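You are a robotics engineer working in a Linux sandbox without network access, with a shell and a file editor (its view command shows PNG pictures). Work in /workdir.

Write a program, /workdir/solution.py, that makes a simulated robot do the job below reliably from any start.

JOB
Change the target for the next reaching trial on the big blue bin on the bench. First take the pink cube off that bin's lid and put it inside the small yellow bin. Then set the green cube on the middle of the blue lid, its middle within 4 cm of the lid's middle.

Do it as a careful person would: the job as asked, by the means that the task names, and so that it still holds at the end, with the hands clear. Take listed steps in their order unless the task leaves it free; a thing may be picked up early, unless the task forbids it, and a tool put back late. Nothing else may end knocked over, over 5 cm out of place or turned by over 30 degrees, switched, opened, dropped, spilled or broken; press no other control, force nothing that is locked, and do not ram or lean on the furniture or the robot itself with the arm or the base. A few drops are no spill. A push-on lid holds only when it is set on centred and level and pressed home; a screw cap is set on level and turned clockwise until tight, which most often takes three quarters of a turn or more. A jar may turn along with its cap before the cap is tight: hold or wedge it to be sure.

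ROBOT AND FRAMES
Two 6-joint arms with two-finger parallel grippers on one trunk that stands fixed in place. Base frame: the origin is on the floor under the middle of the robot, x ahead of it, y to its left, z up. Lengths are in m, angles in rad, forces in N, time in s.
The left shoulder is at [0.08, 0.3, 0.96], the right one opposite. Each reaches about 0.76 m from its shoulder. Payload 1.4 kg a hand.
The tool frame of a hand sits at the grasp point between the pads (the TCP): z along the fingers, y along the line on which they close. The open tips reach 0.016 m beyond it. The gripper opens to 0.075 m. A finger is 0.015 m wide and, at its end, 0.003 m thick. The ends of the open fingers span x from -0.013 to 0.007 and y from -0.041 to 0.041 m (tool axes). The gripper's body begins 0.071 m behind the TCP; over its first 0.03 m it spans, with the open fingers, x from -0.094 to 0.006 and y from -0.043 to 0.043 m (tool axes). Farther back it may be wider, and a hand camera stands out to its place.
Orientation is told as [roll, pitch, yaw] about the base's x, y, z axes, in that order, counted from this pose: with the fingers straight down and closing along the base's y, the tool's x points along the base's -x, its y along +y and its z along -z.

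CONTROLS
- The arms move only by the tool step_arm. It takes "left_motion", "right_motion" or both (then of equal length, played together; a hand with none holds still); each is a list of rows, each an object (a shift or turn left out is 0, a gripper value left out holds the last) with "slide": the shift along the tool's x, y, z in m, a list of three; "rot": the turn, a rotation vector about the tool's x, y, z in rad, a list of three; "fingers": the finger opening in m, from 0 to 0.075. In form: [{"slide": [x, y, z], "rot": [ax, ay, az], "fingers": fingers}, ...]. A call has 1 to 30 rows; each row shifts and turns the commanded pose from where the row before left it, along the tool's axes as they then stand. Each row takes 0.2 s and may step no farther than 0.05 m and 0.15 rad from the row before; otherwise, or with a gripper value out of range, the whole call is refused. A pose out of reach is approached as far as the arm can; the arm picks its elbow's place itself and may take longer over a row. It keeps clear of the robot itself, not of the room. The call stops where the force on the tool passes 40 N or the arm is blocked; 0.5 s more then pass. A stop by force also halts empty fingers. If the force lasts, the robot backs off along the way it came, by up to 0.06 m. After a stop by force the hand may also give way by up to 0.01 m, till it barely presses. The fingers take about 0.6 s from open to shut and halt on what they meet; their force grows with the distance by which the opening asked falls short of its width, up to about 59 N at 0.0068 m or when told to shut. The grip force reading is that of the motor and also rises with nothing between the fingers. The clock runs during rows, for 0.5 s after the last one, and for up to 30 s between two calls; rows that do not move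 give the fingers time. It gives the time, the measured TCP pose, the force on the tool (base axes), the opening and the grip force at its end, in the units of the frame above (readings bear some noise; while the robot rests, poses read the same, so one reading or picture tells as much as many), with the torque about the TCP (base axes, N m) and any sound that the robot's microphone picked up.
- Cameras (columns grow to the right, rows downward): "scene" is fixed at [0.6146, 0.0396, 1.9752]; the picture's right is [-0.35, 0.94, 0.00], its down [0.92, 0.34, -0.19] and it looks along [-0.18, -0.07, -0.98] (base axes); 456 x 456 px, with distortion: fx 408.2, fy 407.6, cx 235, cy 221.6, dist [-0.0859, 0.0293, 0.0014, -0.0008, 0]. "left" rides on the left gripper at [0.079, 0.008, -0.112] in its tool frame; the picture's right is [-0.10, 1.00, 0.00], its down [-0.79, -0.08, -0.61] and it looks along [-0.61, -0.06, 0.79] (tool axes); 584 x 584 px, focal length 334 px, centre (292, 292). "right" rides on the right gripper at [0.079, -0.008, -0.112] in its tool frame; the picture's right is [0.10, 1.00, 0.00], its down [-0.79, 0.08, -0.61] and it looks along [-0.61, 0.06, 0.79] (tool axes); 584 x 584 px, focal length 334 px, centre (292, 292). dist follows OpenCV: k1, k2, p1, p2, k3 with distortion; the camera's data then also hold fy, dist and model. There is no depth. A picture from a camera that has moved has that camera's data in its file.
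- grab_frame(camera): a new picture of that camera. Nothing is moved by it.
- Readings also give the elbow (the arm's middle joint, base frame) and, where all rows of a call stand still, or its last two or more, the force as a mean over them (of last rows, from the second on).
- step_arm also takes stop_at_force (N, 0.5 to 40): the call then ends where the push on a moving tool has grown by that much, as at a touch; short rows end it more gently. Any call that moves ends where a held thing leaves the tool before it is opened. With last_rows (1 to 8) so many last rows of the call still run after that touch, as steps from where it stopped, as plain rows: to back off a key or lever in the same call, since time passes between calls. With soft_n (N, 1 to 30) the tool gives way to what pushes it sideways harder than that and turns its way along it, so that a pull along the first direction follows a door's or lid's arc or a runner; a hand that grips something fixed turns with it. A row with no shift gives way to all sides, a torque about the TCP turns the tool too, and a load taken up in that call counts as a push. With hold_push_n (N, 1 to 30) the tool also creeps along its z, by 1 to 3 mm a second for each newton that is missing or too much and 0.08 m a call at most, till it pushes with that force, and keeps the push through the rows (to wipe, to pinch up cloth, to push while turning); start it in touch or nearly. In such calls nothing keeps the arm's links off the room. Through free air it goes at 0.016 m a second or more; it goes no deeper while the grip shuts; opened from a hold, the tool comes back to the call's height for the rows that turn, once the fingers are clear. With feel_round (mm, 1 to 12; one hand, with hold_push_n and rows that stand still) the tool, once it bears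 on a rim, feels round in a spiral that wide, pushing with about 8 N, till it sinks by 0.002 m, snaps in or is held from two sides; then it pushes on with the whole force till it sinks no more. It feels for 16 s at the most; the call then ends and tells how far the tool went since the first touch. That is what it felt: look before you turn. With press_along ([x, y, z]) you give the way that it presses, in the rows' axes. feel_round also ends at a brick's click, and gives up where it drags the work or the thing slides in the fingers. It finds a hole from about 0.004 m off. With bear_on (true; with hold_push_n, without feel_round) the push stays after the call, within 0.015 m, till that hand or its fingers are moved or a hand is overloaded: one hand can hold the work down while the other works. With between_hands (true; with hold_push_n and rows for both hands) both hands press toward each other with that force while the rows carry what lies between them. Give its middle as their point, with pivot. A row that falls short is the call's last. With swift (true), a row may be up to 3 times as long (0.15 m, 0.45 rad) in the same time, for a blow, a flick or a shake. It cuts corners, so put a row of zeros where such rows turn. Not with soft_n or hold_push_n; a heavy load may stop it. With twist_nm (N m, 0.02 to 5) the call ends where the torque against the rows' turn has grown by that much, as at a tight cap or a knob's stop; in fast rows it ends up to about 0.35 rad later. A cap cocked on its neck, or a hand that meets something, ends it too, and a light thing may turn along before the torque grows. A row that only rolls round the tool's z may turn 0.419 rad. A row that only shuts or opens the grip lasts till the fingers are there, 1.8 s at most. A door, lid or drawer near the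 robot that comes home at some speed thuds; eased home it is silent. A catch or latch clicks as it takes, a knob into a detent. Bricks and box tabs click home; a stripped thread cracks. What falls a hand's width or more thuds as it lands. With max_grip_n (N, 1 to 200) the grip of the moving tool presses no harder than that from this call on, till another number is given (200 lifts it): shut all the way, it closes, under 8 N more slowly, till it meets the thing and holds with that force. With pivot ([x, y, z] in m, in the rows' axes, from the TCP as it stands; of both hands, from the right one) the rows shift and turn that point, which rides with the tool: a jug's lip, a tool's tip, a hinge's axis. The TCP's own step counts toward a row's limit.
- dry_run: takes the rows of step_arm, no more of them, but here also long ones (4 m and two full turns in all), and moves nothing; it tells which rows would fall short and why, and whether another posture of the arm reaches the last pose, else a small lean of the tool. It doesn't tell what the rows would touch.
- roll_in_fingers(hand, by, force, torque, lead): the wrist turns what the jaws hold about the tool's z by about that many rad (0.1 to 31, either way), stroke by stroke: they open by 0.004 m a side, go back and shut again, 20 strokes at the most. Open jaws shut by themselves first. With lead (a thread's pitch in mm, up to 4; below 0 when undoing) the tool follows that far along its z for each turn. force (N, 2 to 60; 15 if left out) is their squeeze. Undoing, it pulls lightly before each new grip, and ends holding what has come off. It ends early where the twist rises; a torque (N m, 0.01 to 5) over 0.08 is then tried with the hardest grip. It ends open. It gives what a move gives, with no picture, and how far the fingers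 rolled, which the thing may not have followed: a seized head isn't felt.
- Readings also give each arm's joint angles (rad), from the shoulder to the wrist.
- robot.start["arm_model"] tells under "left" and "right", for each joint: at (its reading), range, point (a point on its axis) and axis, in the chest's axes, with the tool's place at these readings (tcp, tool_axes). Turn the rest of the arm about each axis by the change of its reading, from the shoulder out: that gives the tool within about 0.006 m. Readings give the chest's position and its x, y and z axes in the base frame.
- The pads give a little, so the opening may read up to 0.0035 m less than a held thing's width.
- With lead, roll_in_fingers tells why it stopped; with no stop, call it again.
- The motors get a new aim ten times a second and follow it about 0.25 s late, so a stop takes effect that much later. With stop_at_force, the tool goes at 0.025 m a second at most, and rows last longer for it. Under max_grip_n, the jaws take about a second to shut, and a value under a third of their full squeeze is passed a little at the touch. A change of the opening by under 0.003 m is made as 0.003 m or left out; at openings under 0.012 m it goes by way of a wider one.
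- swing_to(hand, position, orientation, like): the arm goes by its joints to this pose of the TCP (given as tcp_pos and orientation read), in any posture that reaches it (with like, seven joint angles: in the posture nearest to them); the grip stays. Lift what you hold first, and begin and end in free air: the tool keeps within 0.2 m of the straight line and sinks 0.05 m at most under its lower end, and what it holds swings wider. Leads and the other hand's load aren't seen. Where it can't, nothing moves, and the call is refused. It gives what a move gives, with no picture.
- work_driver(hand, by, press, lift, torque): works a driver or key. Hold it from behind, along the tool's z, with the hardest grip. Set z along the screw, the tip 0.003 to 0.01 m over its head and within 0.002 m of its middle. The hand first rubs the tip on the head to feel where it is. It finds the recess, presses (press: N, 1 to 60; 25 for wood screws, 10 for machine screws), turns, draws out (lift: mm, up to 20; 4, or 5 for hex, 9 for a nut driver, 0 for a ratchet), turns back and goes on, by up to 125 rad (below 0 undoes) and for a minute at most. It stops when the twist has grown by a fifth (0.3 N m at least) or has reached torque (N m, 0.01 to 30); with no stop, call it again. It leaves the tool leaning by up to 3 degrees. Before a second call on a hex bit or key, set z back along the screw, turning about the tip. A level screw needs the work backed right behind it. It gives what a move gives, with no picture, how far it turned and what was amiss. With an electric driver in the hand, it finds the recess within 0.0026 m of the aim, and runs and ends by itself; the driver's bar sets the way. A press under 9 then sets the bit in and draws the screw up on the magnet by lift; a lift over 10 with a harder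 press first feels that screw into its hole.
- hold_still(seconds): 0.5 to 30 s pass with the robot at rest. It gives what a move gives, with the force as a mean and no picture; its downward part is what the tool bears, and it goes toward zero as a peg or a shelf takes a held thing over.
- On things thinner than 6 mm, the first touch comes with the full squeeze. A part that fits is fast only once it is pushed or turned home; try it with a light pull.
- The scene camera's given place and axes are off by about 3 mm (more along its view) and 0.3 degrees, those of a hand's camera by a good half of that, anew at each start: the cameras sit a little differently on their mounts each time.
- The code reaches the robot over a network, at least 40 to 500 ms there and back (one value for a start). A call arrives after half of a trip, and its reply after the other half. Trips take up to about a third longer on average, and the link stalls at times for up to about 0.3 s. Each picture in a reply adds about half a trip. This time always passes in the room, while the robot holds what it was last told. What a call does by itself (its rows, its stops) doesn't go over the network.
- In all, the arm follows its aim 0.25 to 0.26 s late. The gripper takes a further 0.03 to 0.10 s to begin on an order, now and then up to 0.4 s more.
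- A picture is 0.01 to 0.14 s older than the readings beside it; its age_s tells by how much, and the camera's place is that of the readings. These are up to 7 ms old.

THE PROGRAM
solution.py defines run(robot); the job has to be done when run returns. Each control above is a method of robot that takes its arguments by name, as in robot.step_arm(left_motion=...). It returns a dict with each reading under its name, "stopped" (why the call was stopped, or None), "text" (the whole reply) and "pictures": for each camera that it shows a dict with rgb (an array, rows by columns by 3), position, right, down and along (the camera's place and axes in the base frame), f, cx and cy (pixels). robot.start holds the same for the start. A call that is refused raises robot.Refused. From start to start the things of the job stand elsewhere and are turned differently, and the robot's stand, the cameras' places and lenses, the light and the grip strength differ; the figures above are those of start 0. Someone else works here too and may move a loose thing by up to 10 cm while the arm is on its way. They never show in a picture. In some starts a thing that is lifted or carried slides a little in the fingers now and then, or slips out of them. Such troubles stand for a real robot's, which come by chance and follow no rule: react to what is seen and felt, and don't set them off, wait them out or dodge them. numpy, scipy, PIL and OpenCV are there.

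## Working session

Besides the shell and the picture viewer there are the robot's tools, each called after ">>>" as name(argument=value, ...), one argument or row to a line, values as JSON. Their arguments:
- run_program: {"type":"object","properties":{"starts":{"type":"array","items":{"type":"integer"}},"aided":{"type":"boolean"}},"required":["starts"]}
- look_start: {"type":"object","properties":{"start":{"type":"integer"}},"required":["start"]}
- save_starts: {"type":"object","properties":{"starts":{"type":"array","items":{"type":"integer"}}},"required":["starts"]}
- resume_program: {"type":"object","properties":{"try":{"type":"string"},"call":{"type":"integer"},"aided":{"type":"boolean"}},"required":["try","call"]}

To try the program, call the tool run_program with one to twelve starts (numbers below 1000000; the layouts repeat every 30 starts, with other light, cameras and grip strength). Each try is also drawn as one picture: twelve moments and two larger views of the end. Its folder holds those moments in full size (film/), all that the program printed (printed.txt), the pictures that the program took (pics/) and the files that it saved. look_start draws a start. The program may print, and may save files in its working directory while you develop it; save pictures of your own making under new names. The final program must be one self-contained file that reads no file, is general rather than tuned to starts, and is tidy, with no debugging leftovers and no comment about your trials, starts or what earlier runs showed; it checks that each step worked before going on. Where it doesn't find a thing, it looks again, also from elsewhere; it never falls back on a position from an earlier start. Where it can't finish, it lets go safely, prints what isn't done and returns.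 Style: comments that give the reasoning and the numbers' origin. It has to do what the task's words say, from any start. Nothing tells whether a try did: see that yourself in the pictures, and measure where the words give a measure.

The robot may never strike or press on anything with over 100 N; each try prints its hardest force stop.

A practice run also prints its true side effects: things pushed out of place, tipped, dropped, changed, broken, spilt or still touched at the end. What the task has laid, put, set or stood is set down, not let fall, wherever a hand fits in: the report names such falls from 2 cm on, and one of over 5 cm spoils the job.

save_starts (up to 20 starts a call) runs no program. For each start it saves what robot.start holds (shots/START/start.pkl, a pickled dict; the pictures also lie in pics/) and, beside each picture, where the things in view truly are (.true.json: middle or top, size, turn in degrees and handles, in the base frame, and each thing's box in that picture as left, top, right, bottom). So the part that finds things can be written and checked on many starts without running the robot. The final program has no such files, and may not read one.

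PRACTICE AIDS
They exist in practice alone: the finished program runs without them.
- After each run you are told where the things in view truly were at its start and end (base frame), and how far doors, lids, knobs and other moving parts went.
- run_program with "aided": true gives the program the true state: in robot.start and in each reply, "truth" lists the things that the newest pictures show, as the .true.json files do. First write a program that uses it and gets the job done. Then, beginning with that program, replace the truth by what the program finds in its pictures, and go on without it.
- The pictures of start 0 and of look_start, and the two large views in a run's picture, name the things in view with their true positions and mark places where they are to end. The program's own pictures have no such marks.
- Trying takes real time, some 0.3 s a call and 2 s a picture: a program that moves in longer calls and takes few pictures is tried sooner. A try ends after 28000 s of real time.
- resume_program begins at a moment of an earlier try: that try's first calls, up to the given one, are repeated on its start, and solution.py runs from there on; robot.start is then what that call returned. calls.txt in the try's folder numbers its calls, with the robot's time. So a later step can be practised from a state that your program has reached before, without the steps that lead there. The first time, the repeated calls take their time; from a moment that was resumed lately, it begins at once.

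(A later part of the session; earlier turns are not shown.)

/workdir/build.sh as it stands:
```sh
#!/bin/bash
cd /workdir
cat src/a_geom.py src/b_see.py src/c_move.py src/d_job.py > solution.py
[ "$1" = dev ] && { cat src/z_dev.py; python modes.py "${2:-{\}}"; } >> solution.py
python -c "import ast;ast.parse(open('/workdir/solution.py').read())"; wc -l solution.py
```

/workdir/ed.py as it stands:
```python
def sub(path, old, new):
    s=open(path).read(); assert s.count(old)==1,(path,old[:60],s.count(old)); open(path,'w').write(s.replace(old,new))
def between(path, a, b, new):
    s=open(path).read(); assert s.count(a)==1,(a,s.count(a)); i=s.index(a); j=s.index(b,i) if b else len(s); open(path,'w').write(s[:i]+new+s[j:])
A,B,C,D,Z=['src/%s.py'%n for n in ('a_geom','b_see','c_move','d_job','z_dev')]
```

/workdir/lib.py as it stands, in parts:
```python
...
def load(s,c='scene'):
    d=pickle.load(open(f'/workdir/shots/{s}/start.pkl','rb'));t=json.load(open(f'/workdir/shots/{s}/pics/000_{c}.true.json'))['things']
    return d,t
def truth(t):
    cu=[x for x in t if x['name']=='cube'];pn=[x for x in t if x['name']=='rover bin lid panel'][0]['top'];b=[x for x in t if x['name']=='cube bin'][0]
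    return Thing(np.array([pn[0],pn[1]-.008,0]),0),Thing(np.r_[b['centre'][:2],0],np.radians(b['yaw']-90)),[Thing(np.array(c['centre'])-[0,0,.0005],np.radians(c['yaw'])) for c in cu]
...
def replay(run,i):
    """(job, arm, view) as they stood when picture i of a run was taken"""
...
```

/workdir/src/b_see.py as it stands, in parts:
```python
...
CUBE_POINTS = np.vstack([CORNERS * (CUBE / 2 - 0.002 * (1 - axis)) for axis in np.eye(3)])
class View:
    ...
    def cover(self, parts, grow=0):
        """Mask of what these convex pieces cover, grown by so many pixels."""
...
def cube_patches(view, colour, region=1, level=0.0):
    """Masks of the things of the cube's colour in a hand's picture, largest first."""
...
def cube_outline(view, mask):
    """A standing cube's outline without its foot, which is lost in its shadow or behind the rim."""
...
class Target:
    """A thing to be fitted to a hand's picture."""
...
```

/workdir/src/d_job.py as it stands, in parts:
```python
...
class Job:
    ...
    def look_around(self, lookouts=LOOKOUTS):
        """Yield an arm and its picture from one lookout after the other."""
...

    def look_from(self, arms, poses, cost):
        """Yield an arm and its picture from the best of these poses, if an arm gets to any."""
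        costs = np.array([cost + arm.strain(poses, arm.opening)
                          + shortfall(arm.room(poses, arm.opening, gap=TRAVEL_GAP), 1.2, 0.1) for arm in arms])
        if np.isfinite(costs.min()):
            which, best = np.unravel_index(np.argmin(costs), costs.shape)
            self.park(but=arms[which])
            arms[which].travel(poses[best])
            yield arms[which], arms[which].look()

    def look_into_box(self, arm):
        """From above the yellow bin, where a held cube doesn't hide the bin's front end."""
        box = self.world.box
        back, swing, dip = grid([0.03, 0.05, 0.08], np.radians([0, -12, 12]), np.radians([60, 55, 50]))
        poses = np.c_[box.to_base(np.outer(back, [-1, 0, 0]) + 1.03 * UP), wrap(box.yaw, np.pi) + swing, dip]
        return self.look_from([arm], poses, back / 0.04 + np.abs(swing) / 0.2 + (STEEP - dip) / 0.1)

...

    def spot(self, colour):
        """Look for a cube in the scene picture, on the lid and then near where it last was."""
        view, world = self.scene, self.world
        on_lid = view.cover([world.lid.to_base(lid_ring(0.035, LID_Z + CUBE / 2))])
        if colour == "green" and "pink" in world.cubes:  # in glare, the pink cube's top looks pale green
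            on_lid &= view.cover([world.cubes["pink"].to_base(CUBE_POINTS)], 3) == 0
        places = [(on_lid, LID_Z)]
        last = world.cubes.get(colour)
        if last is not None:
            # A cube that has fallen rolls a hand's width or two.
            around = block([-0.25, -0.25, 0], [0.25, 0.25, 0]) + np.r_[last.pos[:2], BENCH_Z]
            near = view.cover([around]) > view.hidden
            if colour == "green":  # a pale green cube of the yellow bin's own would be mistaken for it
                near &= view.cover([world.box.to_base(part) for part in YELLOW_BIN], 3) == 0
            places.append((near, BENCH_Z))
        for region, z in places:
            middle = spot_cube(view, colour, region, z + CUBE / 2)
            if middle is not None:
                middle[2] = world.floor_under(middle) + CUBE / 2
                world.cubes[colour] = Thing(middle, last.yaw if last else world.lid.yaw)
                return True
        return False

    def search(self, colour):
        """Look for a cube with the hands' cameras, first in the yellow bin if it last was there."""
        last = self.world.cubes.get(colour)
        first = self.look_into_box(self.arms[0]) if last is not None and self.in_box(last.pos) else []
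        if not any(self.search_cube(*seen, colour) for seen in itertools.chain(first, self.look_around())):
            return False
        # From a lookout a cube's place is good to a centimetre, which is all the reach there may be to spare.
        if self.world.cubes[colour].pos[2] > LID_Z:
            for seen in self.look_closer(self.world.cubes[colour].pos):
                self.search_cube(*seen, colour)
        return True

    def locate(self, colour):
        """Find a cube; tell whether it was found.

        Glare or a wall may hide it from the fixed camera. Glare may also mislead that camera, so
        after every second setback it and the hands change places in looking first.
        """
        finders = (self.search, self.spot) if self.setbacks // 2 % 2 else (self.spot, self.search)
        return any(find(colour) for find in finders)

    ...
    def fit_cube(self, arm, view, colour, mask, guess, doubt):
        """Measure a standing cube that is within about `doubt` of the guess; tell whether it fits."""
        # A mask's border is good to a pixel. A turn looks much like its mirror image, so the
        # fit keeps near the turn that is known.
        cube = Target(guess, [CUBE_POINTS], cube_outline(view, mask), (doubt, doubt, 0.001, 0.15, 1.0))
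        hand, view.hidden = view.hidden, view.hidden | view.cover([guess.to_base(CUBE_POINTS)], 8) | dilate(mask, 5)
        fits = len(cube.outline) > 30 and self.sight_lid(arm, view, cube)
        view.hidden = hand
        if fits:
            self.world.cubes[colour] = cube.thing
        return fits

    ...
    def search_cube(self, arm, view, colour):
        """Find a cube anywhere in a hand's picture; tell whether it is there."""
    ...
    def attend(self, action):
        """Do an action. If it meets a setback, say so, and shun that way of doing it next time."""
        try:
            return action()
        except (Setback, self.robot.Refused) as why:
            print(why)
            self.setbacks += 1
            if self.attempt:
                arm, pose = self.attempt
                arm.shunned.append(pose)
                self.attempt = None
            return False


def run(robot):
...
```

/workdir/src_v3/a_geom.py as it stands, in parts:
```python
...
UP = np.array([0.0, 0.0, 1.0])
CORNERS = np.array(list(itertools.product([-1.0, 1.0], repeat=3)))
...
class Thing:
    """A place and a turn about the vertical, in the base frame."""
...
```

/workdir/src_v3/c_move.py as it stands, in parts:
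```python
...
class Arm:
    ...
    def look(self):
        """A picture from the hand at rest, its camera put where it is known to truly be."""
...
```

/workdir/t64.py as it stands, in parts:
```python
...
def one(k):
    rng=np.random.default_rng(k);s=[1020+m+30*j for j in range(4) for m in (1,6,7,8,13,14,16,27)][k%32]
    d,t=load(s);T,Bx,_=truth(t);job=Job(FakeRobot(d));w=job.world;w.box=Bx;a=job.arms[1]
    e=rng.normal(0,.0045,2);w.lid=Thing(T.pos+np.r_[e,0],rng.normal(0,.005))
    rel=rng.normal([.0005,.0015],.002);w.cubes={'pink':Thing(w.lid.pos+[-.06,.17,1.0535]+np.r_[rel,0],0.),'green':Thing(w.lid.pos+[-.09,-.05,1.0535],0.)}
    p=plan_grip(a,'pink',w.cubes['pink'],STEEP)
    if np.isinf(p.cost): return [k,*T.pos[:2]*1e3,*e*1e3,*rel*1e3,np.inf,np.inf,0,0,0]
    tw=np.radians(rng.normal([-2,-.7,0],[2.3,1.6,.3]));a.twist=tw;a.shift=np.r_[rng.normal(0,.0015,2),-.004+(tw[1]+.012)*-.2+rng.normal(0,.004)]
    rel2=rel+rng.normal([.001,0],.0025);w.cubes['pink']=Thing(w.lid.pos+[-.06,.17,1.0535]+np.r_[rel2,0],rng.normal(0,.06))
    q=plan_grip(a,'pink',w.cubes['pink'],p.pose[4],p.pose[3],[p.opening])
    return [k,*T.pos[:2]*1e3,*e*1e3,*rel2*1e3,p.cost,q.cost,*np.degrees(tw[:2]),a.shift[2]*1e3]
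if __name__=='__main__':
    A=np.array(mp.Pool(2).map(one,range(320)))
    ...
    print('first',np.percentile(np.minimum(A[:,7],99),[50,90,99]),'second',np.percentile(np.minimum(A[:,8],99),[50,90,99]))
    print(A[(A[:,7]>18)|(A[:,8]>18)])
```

```bash
cd /workdir; cut -c1-165 runs/029_start1036/trace.txt | grep -vE "PIC |  fit |scene False" | sed -n 12,62p
```

```text
  41.3 #17    box True [605.2 249.   -0. ] -5 0
  43.4 #18 left go [330 240 1220 h-5 d40] err [ 0.  -0.5 -0.9] [-0.1 -0.4] F [-1.5  0.2 -2.4] op 75.0 sl 18
  43.4 #19    learn [ 0.5 -0.6 -0.2] [-0.1 -0.1 -1. ] => [ 0.6 -1.6 -0.2] [-0.1 -0.1  0.5]
  43.4 #19    cube pink True [ 613.1  -22.2 1053.6] -1 in tool [ -67.5 -236.2  339.6] vs truth [13.1  7.8 -0.4] yaw -1
  48.3 #20 left go [315 292 1194 h4 d44] [270 450 1120 h30 d60] err [-2.5  0.3  2.9] [ 0.1 -0.5] F [ 0.2 -0.5  1.2] op 75.0 sl 14
  55.2 #21 right go [537 -22 1128 h0 d25] err [-0.6 -3.2  2.5] [-0.3 -0. ] F [-3.5 -4.  -3. ] op 75.0 sl 38
  55.2 #22    learn [-5.9  0.6  0.1] [ 0.1  0.3 -5.7] => [-5.9  0.6  0.1] [ 0.1  0.3 -5.7]
  55.2 #22    cube pink True [ 619.4  -25.9 1054. ] -10 in tool [ 27.8   6.4 104.8] vs truth [19.4  4.1 -0. ] yaw -10
  55.2 #22 located pink True [ 619.4  -25.9 1054. ] vs truth [19.4  4.1 -0. ] yaw -10
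  62.7 #23 right go [337 -344 1121 h-23 d51] [270 -450 1120 h-30 d60] err [-0.7  0.7 -0.9] [-0.2  0.1] F [-0.2  2.1 -3.5] op 75.0 sl 9
  67.6 #24 left go [288 381 1155 h19 d42] [309 309 1188 h7 d35] [330 240 1220 h-5 d40] err [-0.9  0.6 -0.3] [-0.1 -0.1] F [-0.9  1.5 -4. ] op 75.0 sl 17
  71.0 #26 left go [340 80 1220 h-30 d40] err [-1.5  2.9 -0.9] [0.8 0.2] F [-1.5  1.5 -2.4] op 75.0 sl 21
  71.0 #27    learn [-0.3  0.4 -0.4] [-0.3 -0.2  0.5] => [ 0.3 -1.2 -0.6] [-0.3 -0.3  0.9]
  71.0 #27    cube green True [ 583.6 -253.2 1053.6] -2 in tool [-118.4 -169.7  397.2] vs truth [13.6 -3.2 -0.4] yaw -2
  78.2 #28 left go [316 204 1187 h-10 d35] [293 329 1153 h10 d42] [270 450 1120 h30 d60] err [-1.4 -0.2 -1.4] [ 0.1 -0.1] F [-1.3 -0.8 -2.4] op 75.0 sl 15
  83.3 #29 right go [329 -400 1121 h-23 d51] [508 -253 1128 h0 d25] err [-1.4 -1.5  2.5] [-0.3 -0.2] F [0.  0.4 0.6] op 75.0 sl 116
  83.3 #30    learn [0.8 0.7 0. ] [-0.1 -0.  -3.6] => [-5.2  1.3  0.2] [-0.   0.3 -9.3]
  83.3 #30    cube green True [ 581.3 -248.1 1053.7] -6 in tool [33.3  5.8 99.1] vs truth [11.3  1.9 -0.3] yaw -6
  83.3 #30 located green True [ 581.3 -248.1 1053.7] vs truth [11.3  1.9 -0.3] yaw -6
  83.3 #30 CHOOSE pink right cost 15.3 [611 -35 1061 h50 d36] relay (array([ 531.4,   18.7, 1038. ,    0. ]), -5)
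  89.5 #31 right fingers 0.066 -> 65.9 0.1
  94.1 #32 right go [532 -193 1127 h16 d27] [557 -131 1127 h33 d29] [582 -70 1114 h50 d30] err [ 0.  -3.1  3.6] [-0.6 -0.4] F [-5.9 -1.9 -3.6] op 65.9 sl 29
  94.1 #33    learn [ 1.3 -2.4 -0.5] [ 5.5 -0.9 -0.1] => [-3.9 -1.1 -0.4] [ 5.5 -0.7 -9.3]
  94.1 #33    cube pink True [ 604.   -22.8 1054.1] 0 in tool [33.9 23.2 72.4] vs truth [4.  7.2 0.1] yaw 0
  96.6 #34 right go [575 -64 1119 h55 d28] err [-0.4 -1.9  4.3] [-0.6 -0.3] F [-6.2 -1.9 -3.9] op 65.9 sl 24
  98.6 #35 right go [588 -46 1092 h55 d31] err [-0.6 -1.4  6.2] [-0.  -0.8] F [-4.1 -1.  -0.8] op 65.9 sl 16
  98.6 #36    learn [ 0.5 -0.3 -0. ] [ 0.6  1.  -1. ] => [-3.5 -1.4 -0.5] [  6.1   0.4 -10.3]
  98.6 #36    cube pink True [ 601.9  -25.6 1054.3] 3 in tool [25.   0.6 43.1] vs truth [1.9 4.4 0.3] yaw 3
 101.3 #37 right go [599 -30 1065 h55 d34] err [ 0.8  0.7 -1. ] [-0.  0.] F [-9.6 -3.6 -5.8] op 65.9 sl 5
 101.3 #38    learn [-1.   0.1  0. ] [-0.1  0.1  0.2] => [-4.5 -1.4 -0.5] [  6.    0.5 -10.1]
 101.3 #38    cube pink True [ 602.3  -25.9 1054.4] 3 in tool [ 5.8 -0.5  9.6] vs truth [2.3 4.1 0.4] yaw 3
 104.8 #39 right fingers 0.0 -> 41.9 12.1
 106.2 #40 right fingers 0.066 -> 65.9 0.1
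 108.8 #41 right go [575 -64 1119 h55 d28] err [ 2.8  1.  -7.7] [0.2 0.8] F [4.2 1.7 1.9] op 65.9 sl 25
 108.8 #41 pick SETBACK The fingers didn't get the pink cube by its faces.
 117.8 #43 right go [455 -218 1145 h21 d30] [270 -450 1145 h-30 d49] [270 -450 1120 h-30 d60] err [ 1.3 -0.9  1.4] [-0.4 -0.2] F [-2.6  1.3 -3.6] op 65.9 sl 5
 122.7 #47 left go [330 240 1220 h-5 d40] err [-1.7  0.6 -2.1] [-0.   0.4] F [-1.   0.8 -4.2] op 75.0 sl 18
 122.7 #48    learn [ 0.3 -0.5 -0.1] [-0.1 -0.  -0.5] => [ 0.5 -1.7 -0.6] [-0.4 -0.3  0.4]
 122.7 #48    cube pink True [ 612.8  -28.9 1053.6] 99 in tool [ -73.3 -244.6  339.5] vs truth [13.8  0.1 -0.4] yaw 11
 128.2 #49 left go [309 310 1185 h6 d35] [289 381 1152 h18 d42] [270 450 1120 h30 d60] err [-0.7 -0.7 -0.6] [ 0.1 -0.2] F [-1.6 -1.8 -3.9] op 75.0 sl 14
 136.3 #51 right go [271 -451 1121 h-30 d48] [338 -345 1123 h-23 d40] [537 -29 1128 h0 d25] err [-0.6 -1.6  3.1] [-0.1 -0.2] F [-1.4 -1.8 -0.8] op 65.9 sl 39
 136.3 #52    learn [-1.4  1.7  0. ] [-0.1  1.1  2.7] => [-5.9  0.4 -0.4] [ 5.9  1.6 -7.4]
 136.3 #52    cube pink True [ 620.   -22.9 1053.7] 107 in tool [ 33.7   8.2 110.3] vs truth [21.   6.1 -0.3] yaw 19
 136.3 #52 located pink True [ 620.   -22.9 1053.7] vs truth [21.   6.1 -0.3] yaw 19
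 143.8 #53 right go [337 -345 1123 h-23 d52] [270 -450 1120 h-30 d60] err [ 0.8 -0.9  0.4] [-0.2 -0.4] F [ 0.   1.6 -2.4] op 65.9 sl 7
 148.8 #54 left go [289 380 1153 h19 d42] [310 309 1187 h7 d35] [330 240 1220 h-5 d40] err [ 0.9  1.4 -1. ] [-0.1 -0.5] F [-1.   0.9 -3.2] op 75.0 sl 16
 152.3 #56 left go [340 80 1220 h-30 d40] err [-0.5  2.8  0.5] [0.7 0.3] F [-1.1  2.5 -4.5] op 75.0 sl 21
 152.3 #57    learn [-0.3  0.4 -0.2] [-0.2 -0.   0.2] => [ 0.3 -1.3 -0.9] [-0.6 -0.3  0.6]
 152.3 #57    cube green True [ 582.4 -255.6 1053.6] -6 in tool [-118.3 -173.6  396.8] vs truth [12.4 -5.6 -0.4] yaw -6
 159.4 #58 left go [316 204 1187 h-10 d36] [293 329 1153 h10 d42] [270 450 1120 h30 d60] err [-3.3 -0.1 -0.9] [ 0.2 -0.2] F [-1.7 -2.2 -2.5] op 75.0 sl 15
 164.6 #59 right go [330 -402 1122 h-23 d51] [507 -256 1128 h0 d25] err [-2.7 -0.2  4.1] [-0.2 -0. ] F [-0.5 -0.6  1.2] op 65.9 sl 114
```

```bash
cd /workdir; python - <<'E'
from lib import *
for r in ('029_start1021','029_start1036'):
    L=pickle.load(open(f'runs/{r}/log.pkl','rb'));w=pickle.loads([e for e in L if 'world' in e][-1]['world']);print(r,w['lid']['pos']*1e3,np.degrees(w['lid']['yaw']))
E
grep -h "   cube " runs/029_start1021/trace.txt | cut -c8-130 | head -12
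cat > t66.py <<'E'
import sys,glob,re,numpy as np
out=[]
for f in sorted(glob.glob('runs/0[12]*/trace.txt')):
    h=y=None
    for l in open(f):
        m=re.search(r' go .*h(-?\d+) d(\d+)\] err',l)
        if m: h=float(m.group(1));d=m.group(2)
        m=re.search(r'cube (\w+) True \[[^\]]*\] (-?\d+) ',l)
        if m: y=float(m.group(2))
        m=re.search(r'fingers 0.0 -> ([\d.]+)',l)
        if m and y is not None: out.append((abs((h-y+45)%90-45),float(m.group(1)),d,f.split('/')[1]))
out.sort()
print(len(out),[o[:2] for o in out if o[0]>=14 or not 29<o[1]<32.5])
E
python t66.py
```

```text
029_start1021 [ 663.7 -210.6    0. ] 178.32983538949128
029_start1036 [ 651.4 -201.3    0. ] -1.4842885350557762
#19    cube pink True [ 614.1  -48.8 1053.6] 179 in tool [ -80.  -264.3  339.2] vs truth [ 14.1 -18.8  -0.4] yaw -1
#22    cube pink True [ 600.9  -34.1 1053.4] 180 in tool [44.2 18.1 89.3] vs truth [ 0.9 -4.1 -0.6] yaw 0
#27    cube green True [ 571.3 -267.4 1053.5] 178 in tool [-124.4 -196.1  385.4] vs truth [  1.3 -17.4  -0.5] yaw -2
#30    cube green True [ 580.5 -251.5 1053.5] 178 in tool [ 33.8  18.9 113. ] vs truth [10.5 -1.5 -0.5] yaw -2
#33    cube pink True [ 601.3  -35.  1053.4] 181 in tool [36.6  1.1 75.7] vs truth [ 1.3 -5.  -0.6] yaw 1
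#35    cube pink True [ 603.6  -35.  1054.2] 180 in tool [17.3 -2.9 52.7] vs truth [ 3.6 -5.   0.2] yaw 0
#51    cube pink True [ 548.   -28.3 1053.5] -10 in tool [ -25.4 -240.3  297.8] vs truth [  9.  -13.3  -0.5] yaw -1
#53    cube pink True [ 551.   -24.5 1053.5] -14 in tool [ 32.4   1.6 100.3] vs truth [12.  -9.5 -0.5] yaw -5
#57    cube green True [ 567.4 -264.5 1053.5] 177 in tool [-113.5 -188.7  390.7] vs truth [ -2.6 -14.5  -0.5] yaw -3
#60    cube green True [ 581.9 -252.2 1053.5] 177 in tool [ 36.1  16.3 116.8] vs truth [11.9 -2.2 -0.5] yaw -3
#64    cube pink True [ 547.4  -26.8 1053.5] -4 in tool [16.6 -5.3 78.2] vs truth [  8.4 -11.8  -0.5] yaw 5
#66    cube pink True [ 547.1  -27.1 1053.3] -5 in tool [11.1 -1.1 45.3] vs truth [  8.1 -12.1  -0.7] yaw 4
283 [(1.0, 0.0), (14.0, 30.6), (14.0, 30.7), (15.0, 30.6), (16.0, 30.5), (16.0, 30.8), (18.0, 30.7), (20.0, 30.7), (20.0, 34.0), (23.0, 31.9), (29.0, 40.1), (35.0, 40.6), (37.0, 43.1), (38.0, 41.4), (38.0, 41.9), (40.0, 42.8)]
```

```bash
cd /workdir; python - <<'E'
from lib import *
print([(x['name'],x.get('size')) for x in load(0)[1] if x['name']=='cube'])
E
cat > t67.py <<'E'
# depth bias of the free cube fit: looks at cubes still at their first place
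from lib import *
import re,multiprocessing as mp
def one(run):
    out=[];picked=set();i=None
    s=int(run.split('start')[1]);T=truth(load(s%30)[1])[0]
    for l in open(f'runs/{run}/trace.txt'):
        m=re.search(r'PIC (\d+)',l)
        if m: i=int(m.group(1))
        m=re.search(r'(PICKED|pick SETBACK).* (pink|green)',l)
        if m: picked.add(m.group(2))
        m=re.search(r'cube (\w+) True',l)
        if m and m.group(1) not in picked:
            c=m.group(1);job,arm,e=replay(run,i);job.world.lid=T;arm.shift=arm.shift*[0,0,1]
            tr=T.pos+dict(pink=[-.06,.17,1.0535],green=[-.09,-.05,1.0535])[c]
            v=arm.look();ms=[m for m in cube_patches(v,c,v.cover([tr+CORNERS*.06]))]
            if ms and job.fit_cube(arm,v,c,ms[0],Thing(tr,0.),.05):
                ray=(tr-v.pos)*[1,1,0];ray/=np.linalg.norm(ray)
                out.append([c=='green',np.linalg.norm(tr-v.pos)*1e3,(job.world.cubes[c].pos-tr)@ray*1e3,np.degrees(np.arcsin((v.pos-tr)[2]/np.linalg.norm(tr-v.pos)))])
    return out
if __name__=='__main__':
    runs=sorted(x.split('/')[1] for p in('017_*','028_*','029_*') for x in glob.glob('runs/'+p))
    A=np.array(sum(mp.Pool(2).map(one,runs),[]))
    for g in (0,1):
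        for lo,hi in ((0,165),(165,190),(190,215),(215,300),(300,900)):
            k=(A[:,0]==g)&(A[:,1]>lo)&(A[:,1]<=hi)
            if k.any(): print('pink green'.split()[g],lo,hi,k.sum(),'err med %.1f sd %.1f  elev %.0f'%(np.median(A[k,2]),A[k,2].std(),np.median(A[k,3])))
E
time OMP_NUM_THREADS=1 python t67.py
```

```text
[('cube', [0.031, 0.031, 0.031]), ('cube', [0.031, 0.031, 0.031]), ('cube', [0.031, 0.031, 0.031]), ('cube', [0.031, 0.031, 0.031]), ('cube', [0.031, 0.031, 0.031])]
pink 0 165 20 err med 7.7 sd 7.4  elev 14
pink 165 190 35 err med 5.4 sd 7.2  elev 17
pink 190 215 36 err med 4.4 sd 4.5  elev 21
pink 300 900 6 err med 16.6 sd 9.1  elev 20
green 0 165 28 err med 4.0 sd 2.6  elev 14
green 165 190 32 err med 2.1 sd 2.3  elev 22
green 190 215 33 err med 1.4 sd 2.7  elev 26
green 215 300 11 err med 5.4 sd 3.1  elev 14
green 300 900 30 err med 10.9 sd 4.6  elev 18
real	0m44.633s
user	1m20.643s
sys	0m3.519s
```

```bash
cd /workdir; cut -c1-165 runs/029_start1036/trace.txt | grep -vE "PIC |  fit |scene False|learn" | grep -B13 -A3 -m1 "slipped"; cut -c1-165 runs/029_start1036/trace.txt | grep -E "PICKED|PLACED|CHOOSE" | tail -9
```

```text
 489.8 #182    cube green True [ 607.3 -241.4 1053.5] -11 in tool [ 22.1  18.  131.7] vs truth [37.3  8.6 -0.5] yaw -11
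 489.8 #182 located green True [ 607.3 -241.4 1053.5] vs truth [37.3  8.6 -0.5] yaw -11
 489.8 #182 CHOOSE pink right cost 11.9 [598 -25 1068 h20 d44] relay (array([ 531.4,   18.7, 1038. ,    0. ]), -10)
 499.0 #183 right go [555 -41 1121 h20 d38] err [ 0.9 -0.5  1.4] [-0.2 -0.9] F [-3.9 -2.2 -4.2] op 65.7 sl 29
 499.0 #184    cube pink True [ 610.9  -22.1 1055. ] 87 in tool [19.8 -1.  85.5] vs truth [11.9  8.9  1. ] yaw 4
 501.6 #185 right go [571 -33 1096 h15 d39] err [ 1.8 -0.   2.7] [ 0.4 -0.6] F [-5.9 -3.3 -4.3] op 65.7 sl 18
 501.6 #186    cube pink True [ 611.8  -20.7 1055.4] 84 in tool [ 9.2  0.9 59.3] vs truth [12.8 10.3  1.4] yaw 1
 504.4 #187 right go [594 -25 1069 h15 d42] err [-0.4  2.1  0.5] [ 0.1 -0.6] F [-7.2 -5.  -4.2] op 65.7 sl 6
 504.4 #188    cube pink True [ 613.3  -21.3 1055.7] 85 in tool [-2.2 -3.6 24.6] vs truth [14.3  9.7  1.7] yaw 2
 508.1 #189 right fingers 0.0 -> 34.0 7.8
 510.5 #190 right go [550 -39 1123 h15 d36] err [ 2.6  1.2 -9. ] [0.2 1. ] F [4.8 2.6 2.7] op 34.0 sl 30
 510.5 #190 PICKED pink [-2.2 -0.  24.6]
 512.6 #191   !! stopped in row 4 (right hand): the held thing left the tool; the commanded pose is now the measured one ['stopped in row 4 (right hand): the held th
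 512.6 #191 play SETBACK The pink cube slipped out of the fingers.
 512.6 #191 follow SETBACK The pink cube slipped out of the fingers.
 512.6 #191 travel SETBACK The pink cube slipped out of the fingers.
 512.6 #191 place SETBACK The pink cube slipped out of the fingers.
 567.1 #209 CHOOSE pink right cost 3.2 [577 -12 1058 h-5 d38] relay (array([ 551.4,   18.7, 1038. ,    0. ]), 70)
 591.9 #218 PICKED pink [ 0.2 -0.  12.5]
 605.2 #225 PLACED
 645.0 #241 CHOOSE pink left cost 1.9 [567 17 1058 h-25 d40] relay None
 677.6 #252 PICKED pink [-1.8 -0.   7.9]
 702.1 #261 PLACED
 736.6 #274 CHOOSE green right cost 0.7 [607 -234 1061 h-15 d48] relay None
 756.2 #284 PICKED green [ 2.9 -0.   8.9]
 768.1 #291 PLACED
```

```bash
cd /workdir; python - <<'E'
from ed import *
old=open('src_v3/d_job.py').read()
between(D,'    def look_from(self, arms, poses, cost):','    def spot(self, colour):',old[old.index('    def look_into_box(self, arm):'):old.index('    def spot(self, colour):')])
between(D,'        if not any(self.search_cube(*seen, colour) for seen in itertools.chain(first, self.look_around())):','    def locate(self, colour):','''        return any(self.search_cube(*seen, colour) for seen in itertools.chain(first, self.look_around()))

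''')
sub(D,'''        # fit keeps near the turn that is known.
        cube = Target(guess, [CUBE_POINTS], cube_outline(view, mask), (doubt, doubt, 0.001, 0.15, 1.0))
''','''        # fit keeps near the turn that is known. The faces are uneven, 2 % within the cube's bounds.
        cube = Target(guess, [0.98 * CUBE_POINTS], cube_outline(view, mask), (doubt, doubt, 0.001, 0.15, 1.0))
''')
sub(D,'''            self.setbacks += 1
''','''            self.setbacks += 1
            for arm in self.arms:  # its pictures tell a hand's sideways shift only weakly, so it is learnt anew
                arm.shift = arm.shift * UP
''')
E
sed -i 's/return \[k,\*T.pos\[:2\]\*1e3,\*e\*1e3,\*rel2\*1e3,p.cost,q.cost,\*np.degrees(tw\[:2\]),a.shift\[2\]\*1e3\]/return [k,*T.pos[:2]*1e3,*e*1e3,*rel2*1e3,p.cost,q.cost,np.degrees(p.pose[3]),99 if q.pose is None else np.degrees(q.pose[3]-w.cubes["pink"].yaw),0 if q.pose is None else (axes_of(q.pose).T@(q.cube-q.pose[:3]))[2]*1e3]/; s/print(A\[(A\[:,7\]>18)|(A\[:,8\]>18)\])/print("skew>20",(abs(A[:,10])>20).sum(),"z",np.unique(A[:,11].round(),return_counts=True));print(A[(abs(A[:,10])>20)][:12,5:])/' t64.py; OMP_NUM_THREADS=1 python t64.py; OMP_NUM_THREADS=1 python t67.py
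```

```text
(array([[ 660., -200.]]), array([320]))
first [ 9.  11.7 14.2] second [ 8.1 12.3 17.5]
skew>20 0 z (array([11., 14., 17., 20., 23.]), array([  1,  24, 135, 145,  15]))
[]
pink 0 165 20 err med 5.5 sd 7.8  elev 14
pink 165 190 35 err med 3.7 sd 7.8  elev 17
pink 190 215 36 err med 3.7 sd 4.8  elev 21
pink 300 900 6 err med 16.6 sd 9.2  elev 20
green 0 165 28 err med 1.3 sd 2.6  elev 14
green 165 190 32 err med -0.5 sd 2.4  elev 22
green 190 215 33 err med -0.4 sd 2.9  elev 26
green 215 300 11 err med 5.2 sd 3.4  elev 14
green 300 900 30 err med 11.1 sd 4.7  elev 18
```

```bash
cd /workdir && ./build.sh dev && wc -l solution.py && tail -30 solution.py && ls runs | tail -5
```

```text
1501 solution.py
1501 solution.py
        return _send(a, rows, **o)
    Arm.send = send
    _choose = Job.choose
    def choose(j, c):
        d = mode.get('stale')
        if d and d[0] == c: j.world.cubes[c].pos += d[1]; j.world.cubes[c].yaw += d[2]; mode.pop('stale')
        return _choose(j, c)
    Job.choose = choose
    _mb = Job.measure_box
    def mb(j, a):
        d = mode.pop('box', None)
        if d: j.world.box = Thing(j.world.box.pos + d[0], j.world.box.yaw + d[1])
        return _mb(j, a)
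    Job.measure_box = mb
    J = []
    _init = Job.__init__
    def init(j, r): _init(j, r); J.append(j)
    Job.__init__ = init
    if mode.get('tour'):
        def _run(rb):
            j = Job(rb)
            for seen in j.look_around(): pass
    else: _run = globals()['_run']
    try: _run(Rb())
    except Exception:
        traceback.print_exc(file=T); print(traceback.format_exc()[-600:])
    say('END cpu %.0f' % _time.process_time())
    pickle.dump(LOG, open('log.pkl', 'wb'))

MODES = {}
029_start1077
029_start1081
029_start1085
029_start1124
029_start1156
```

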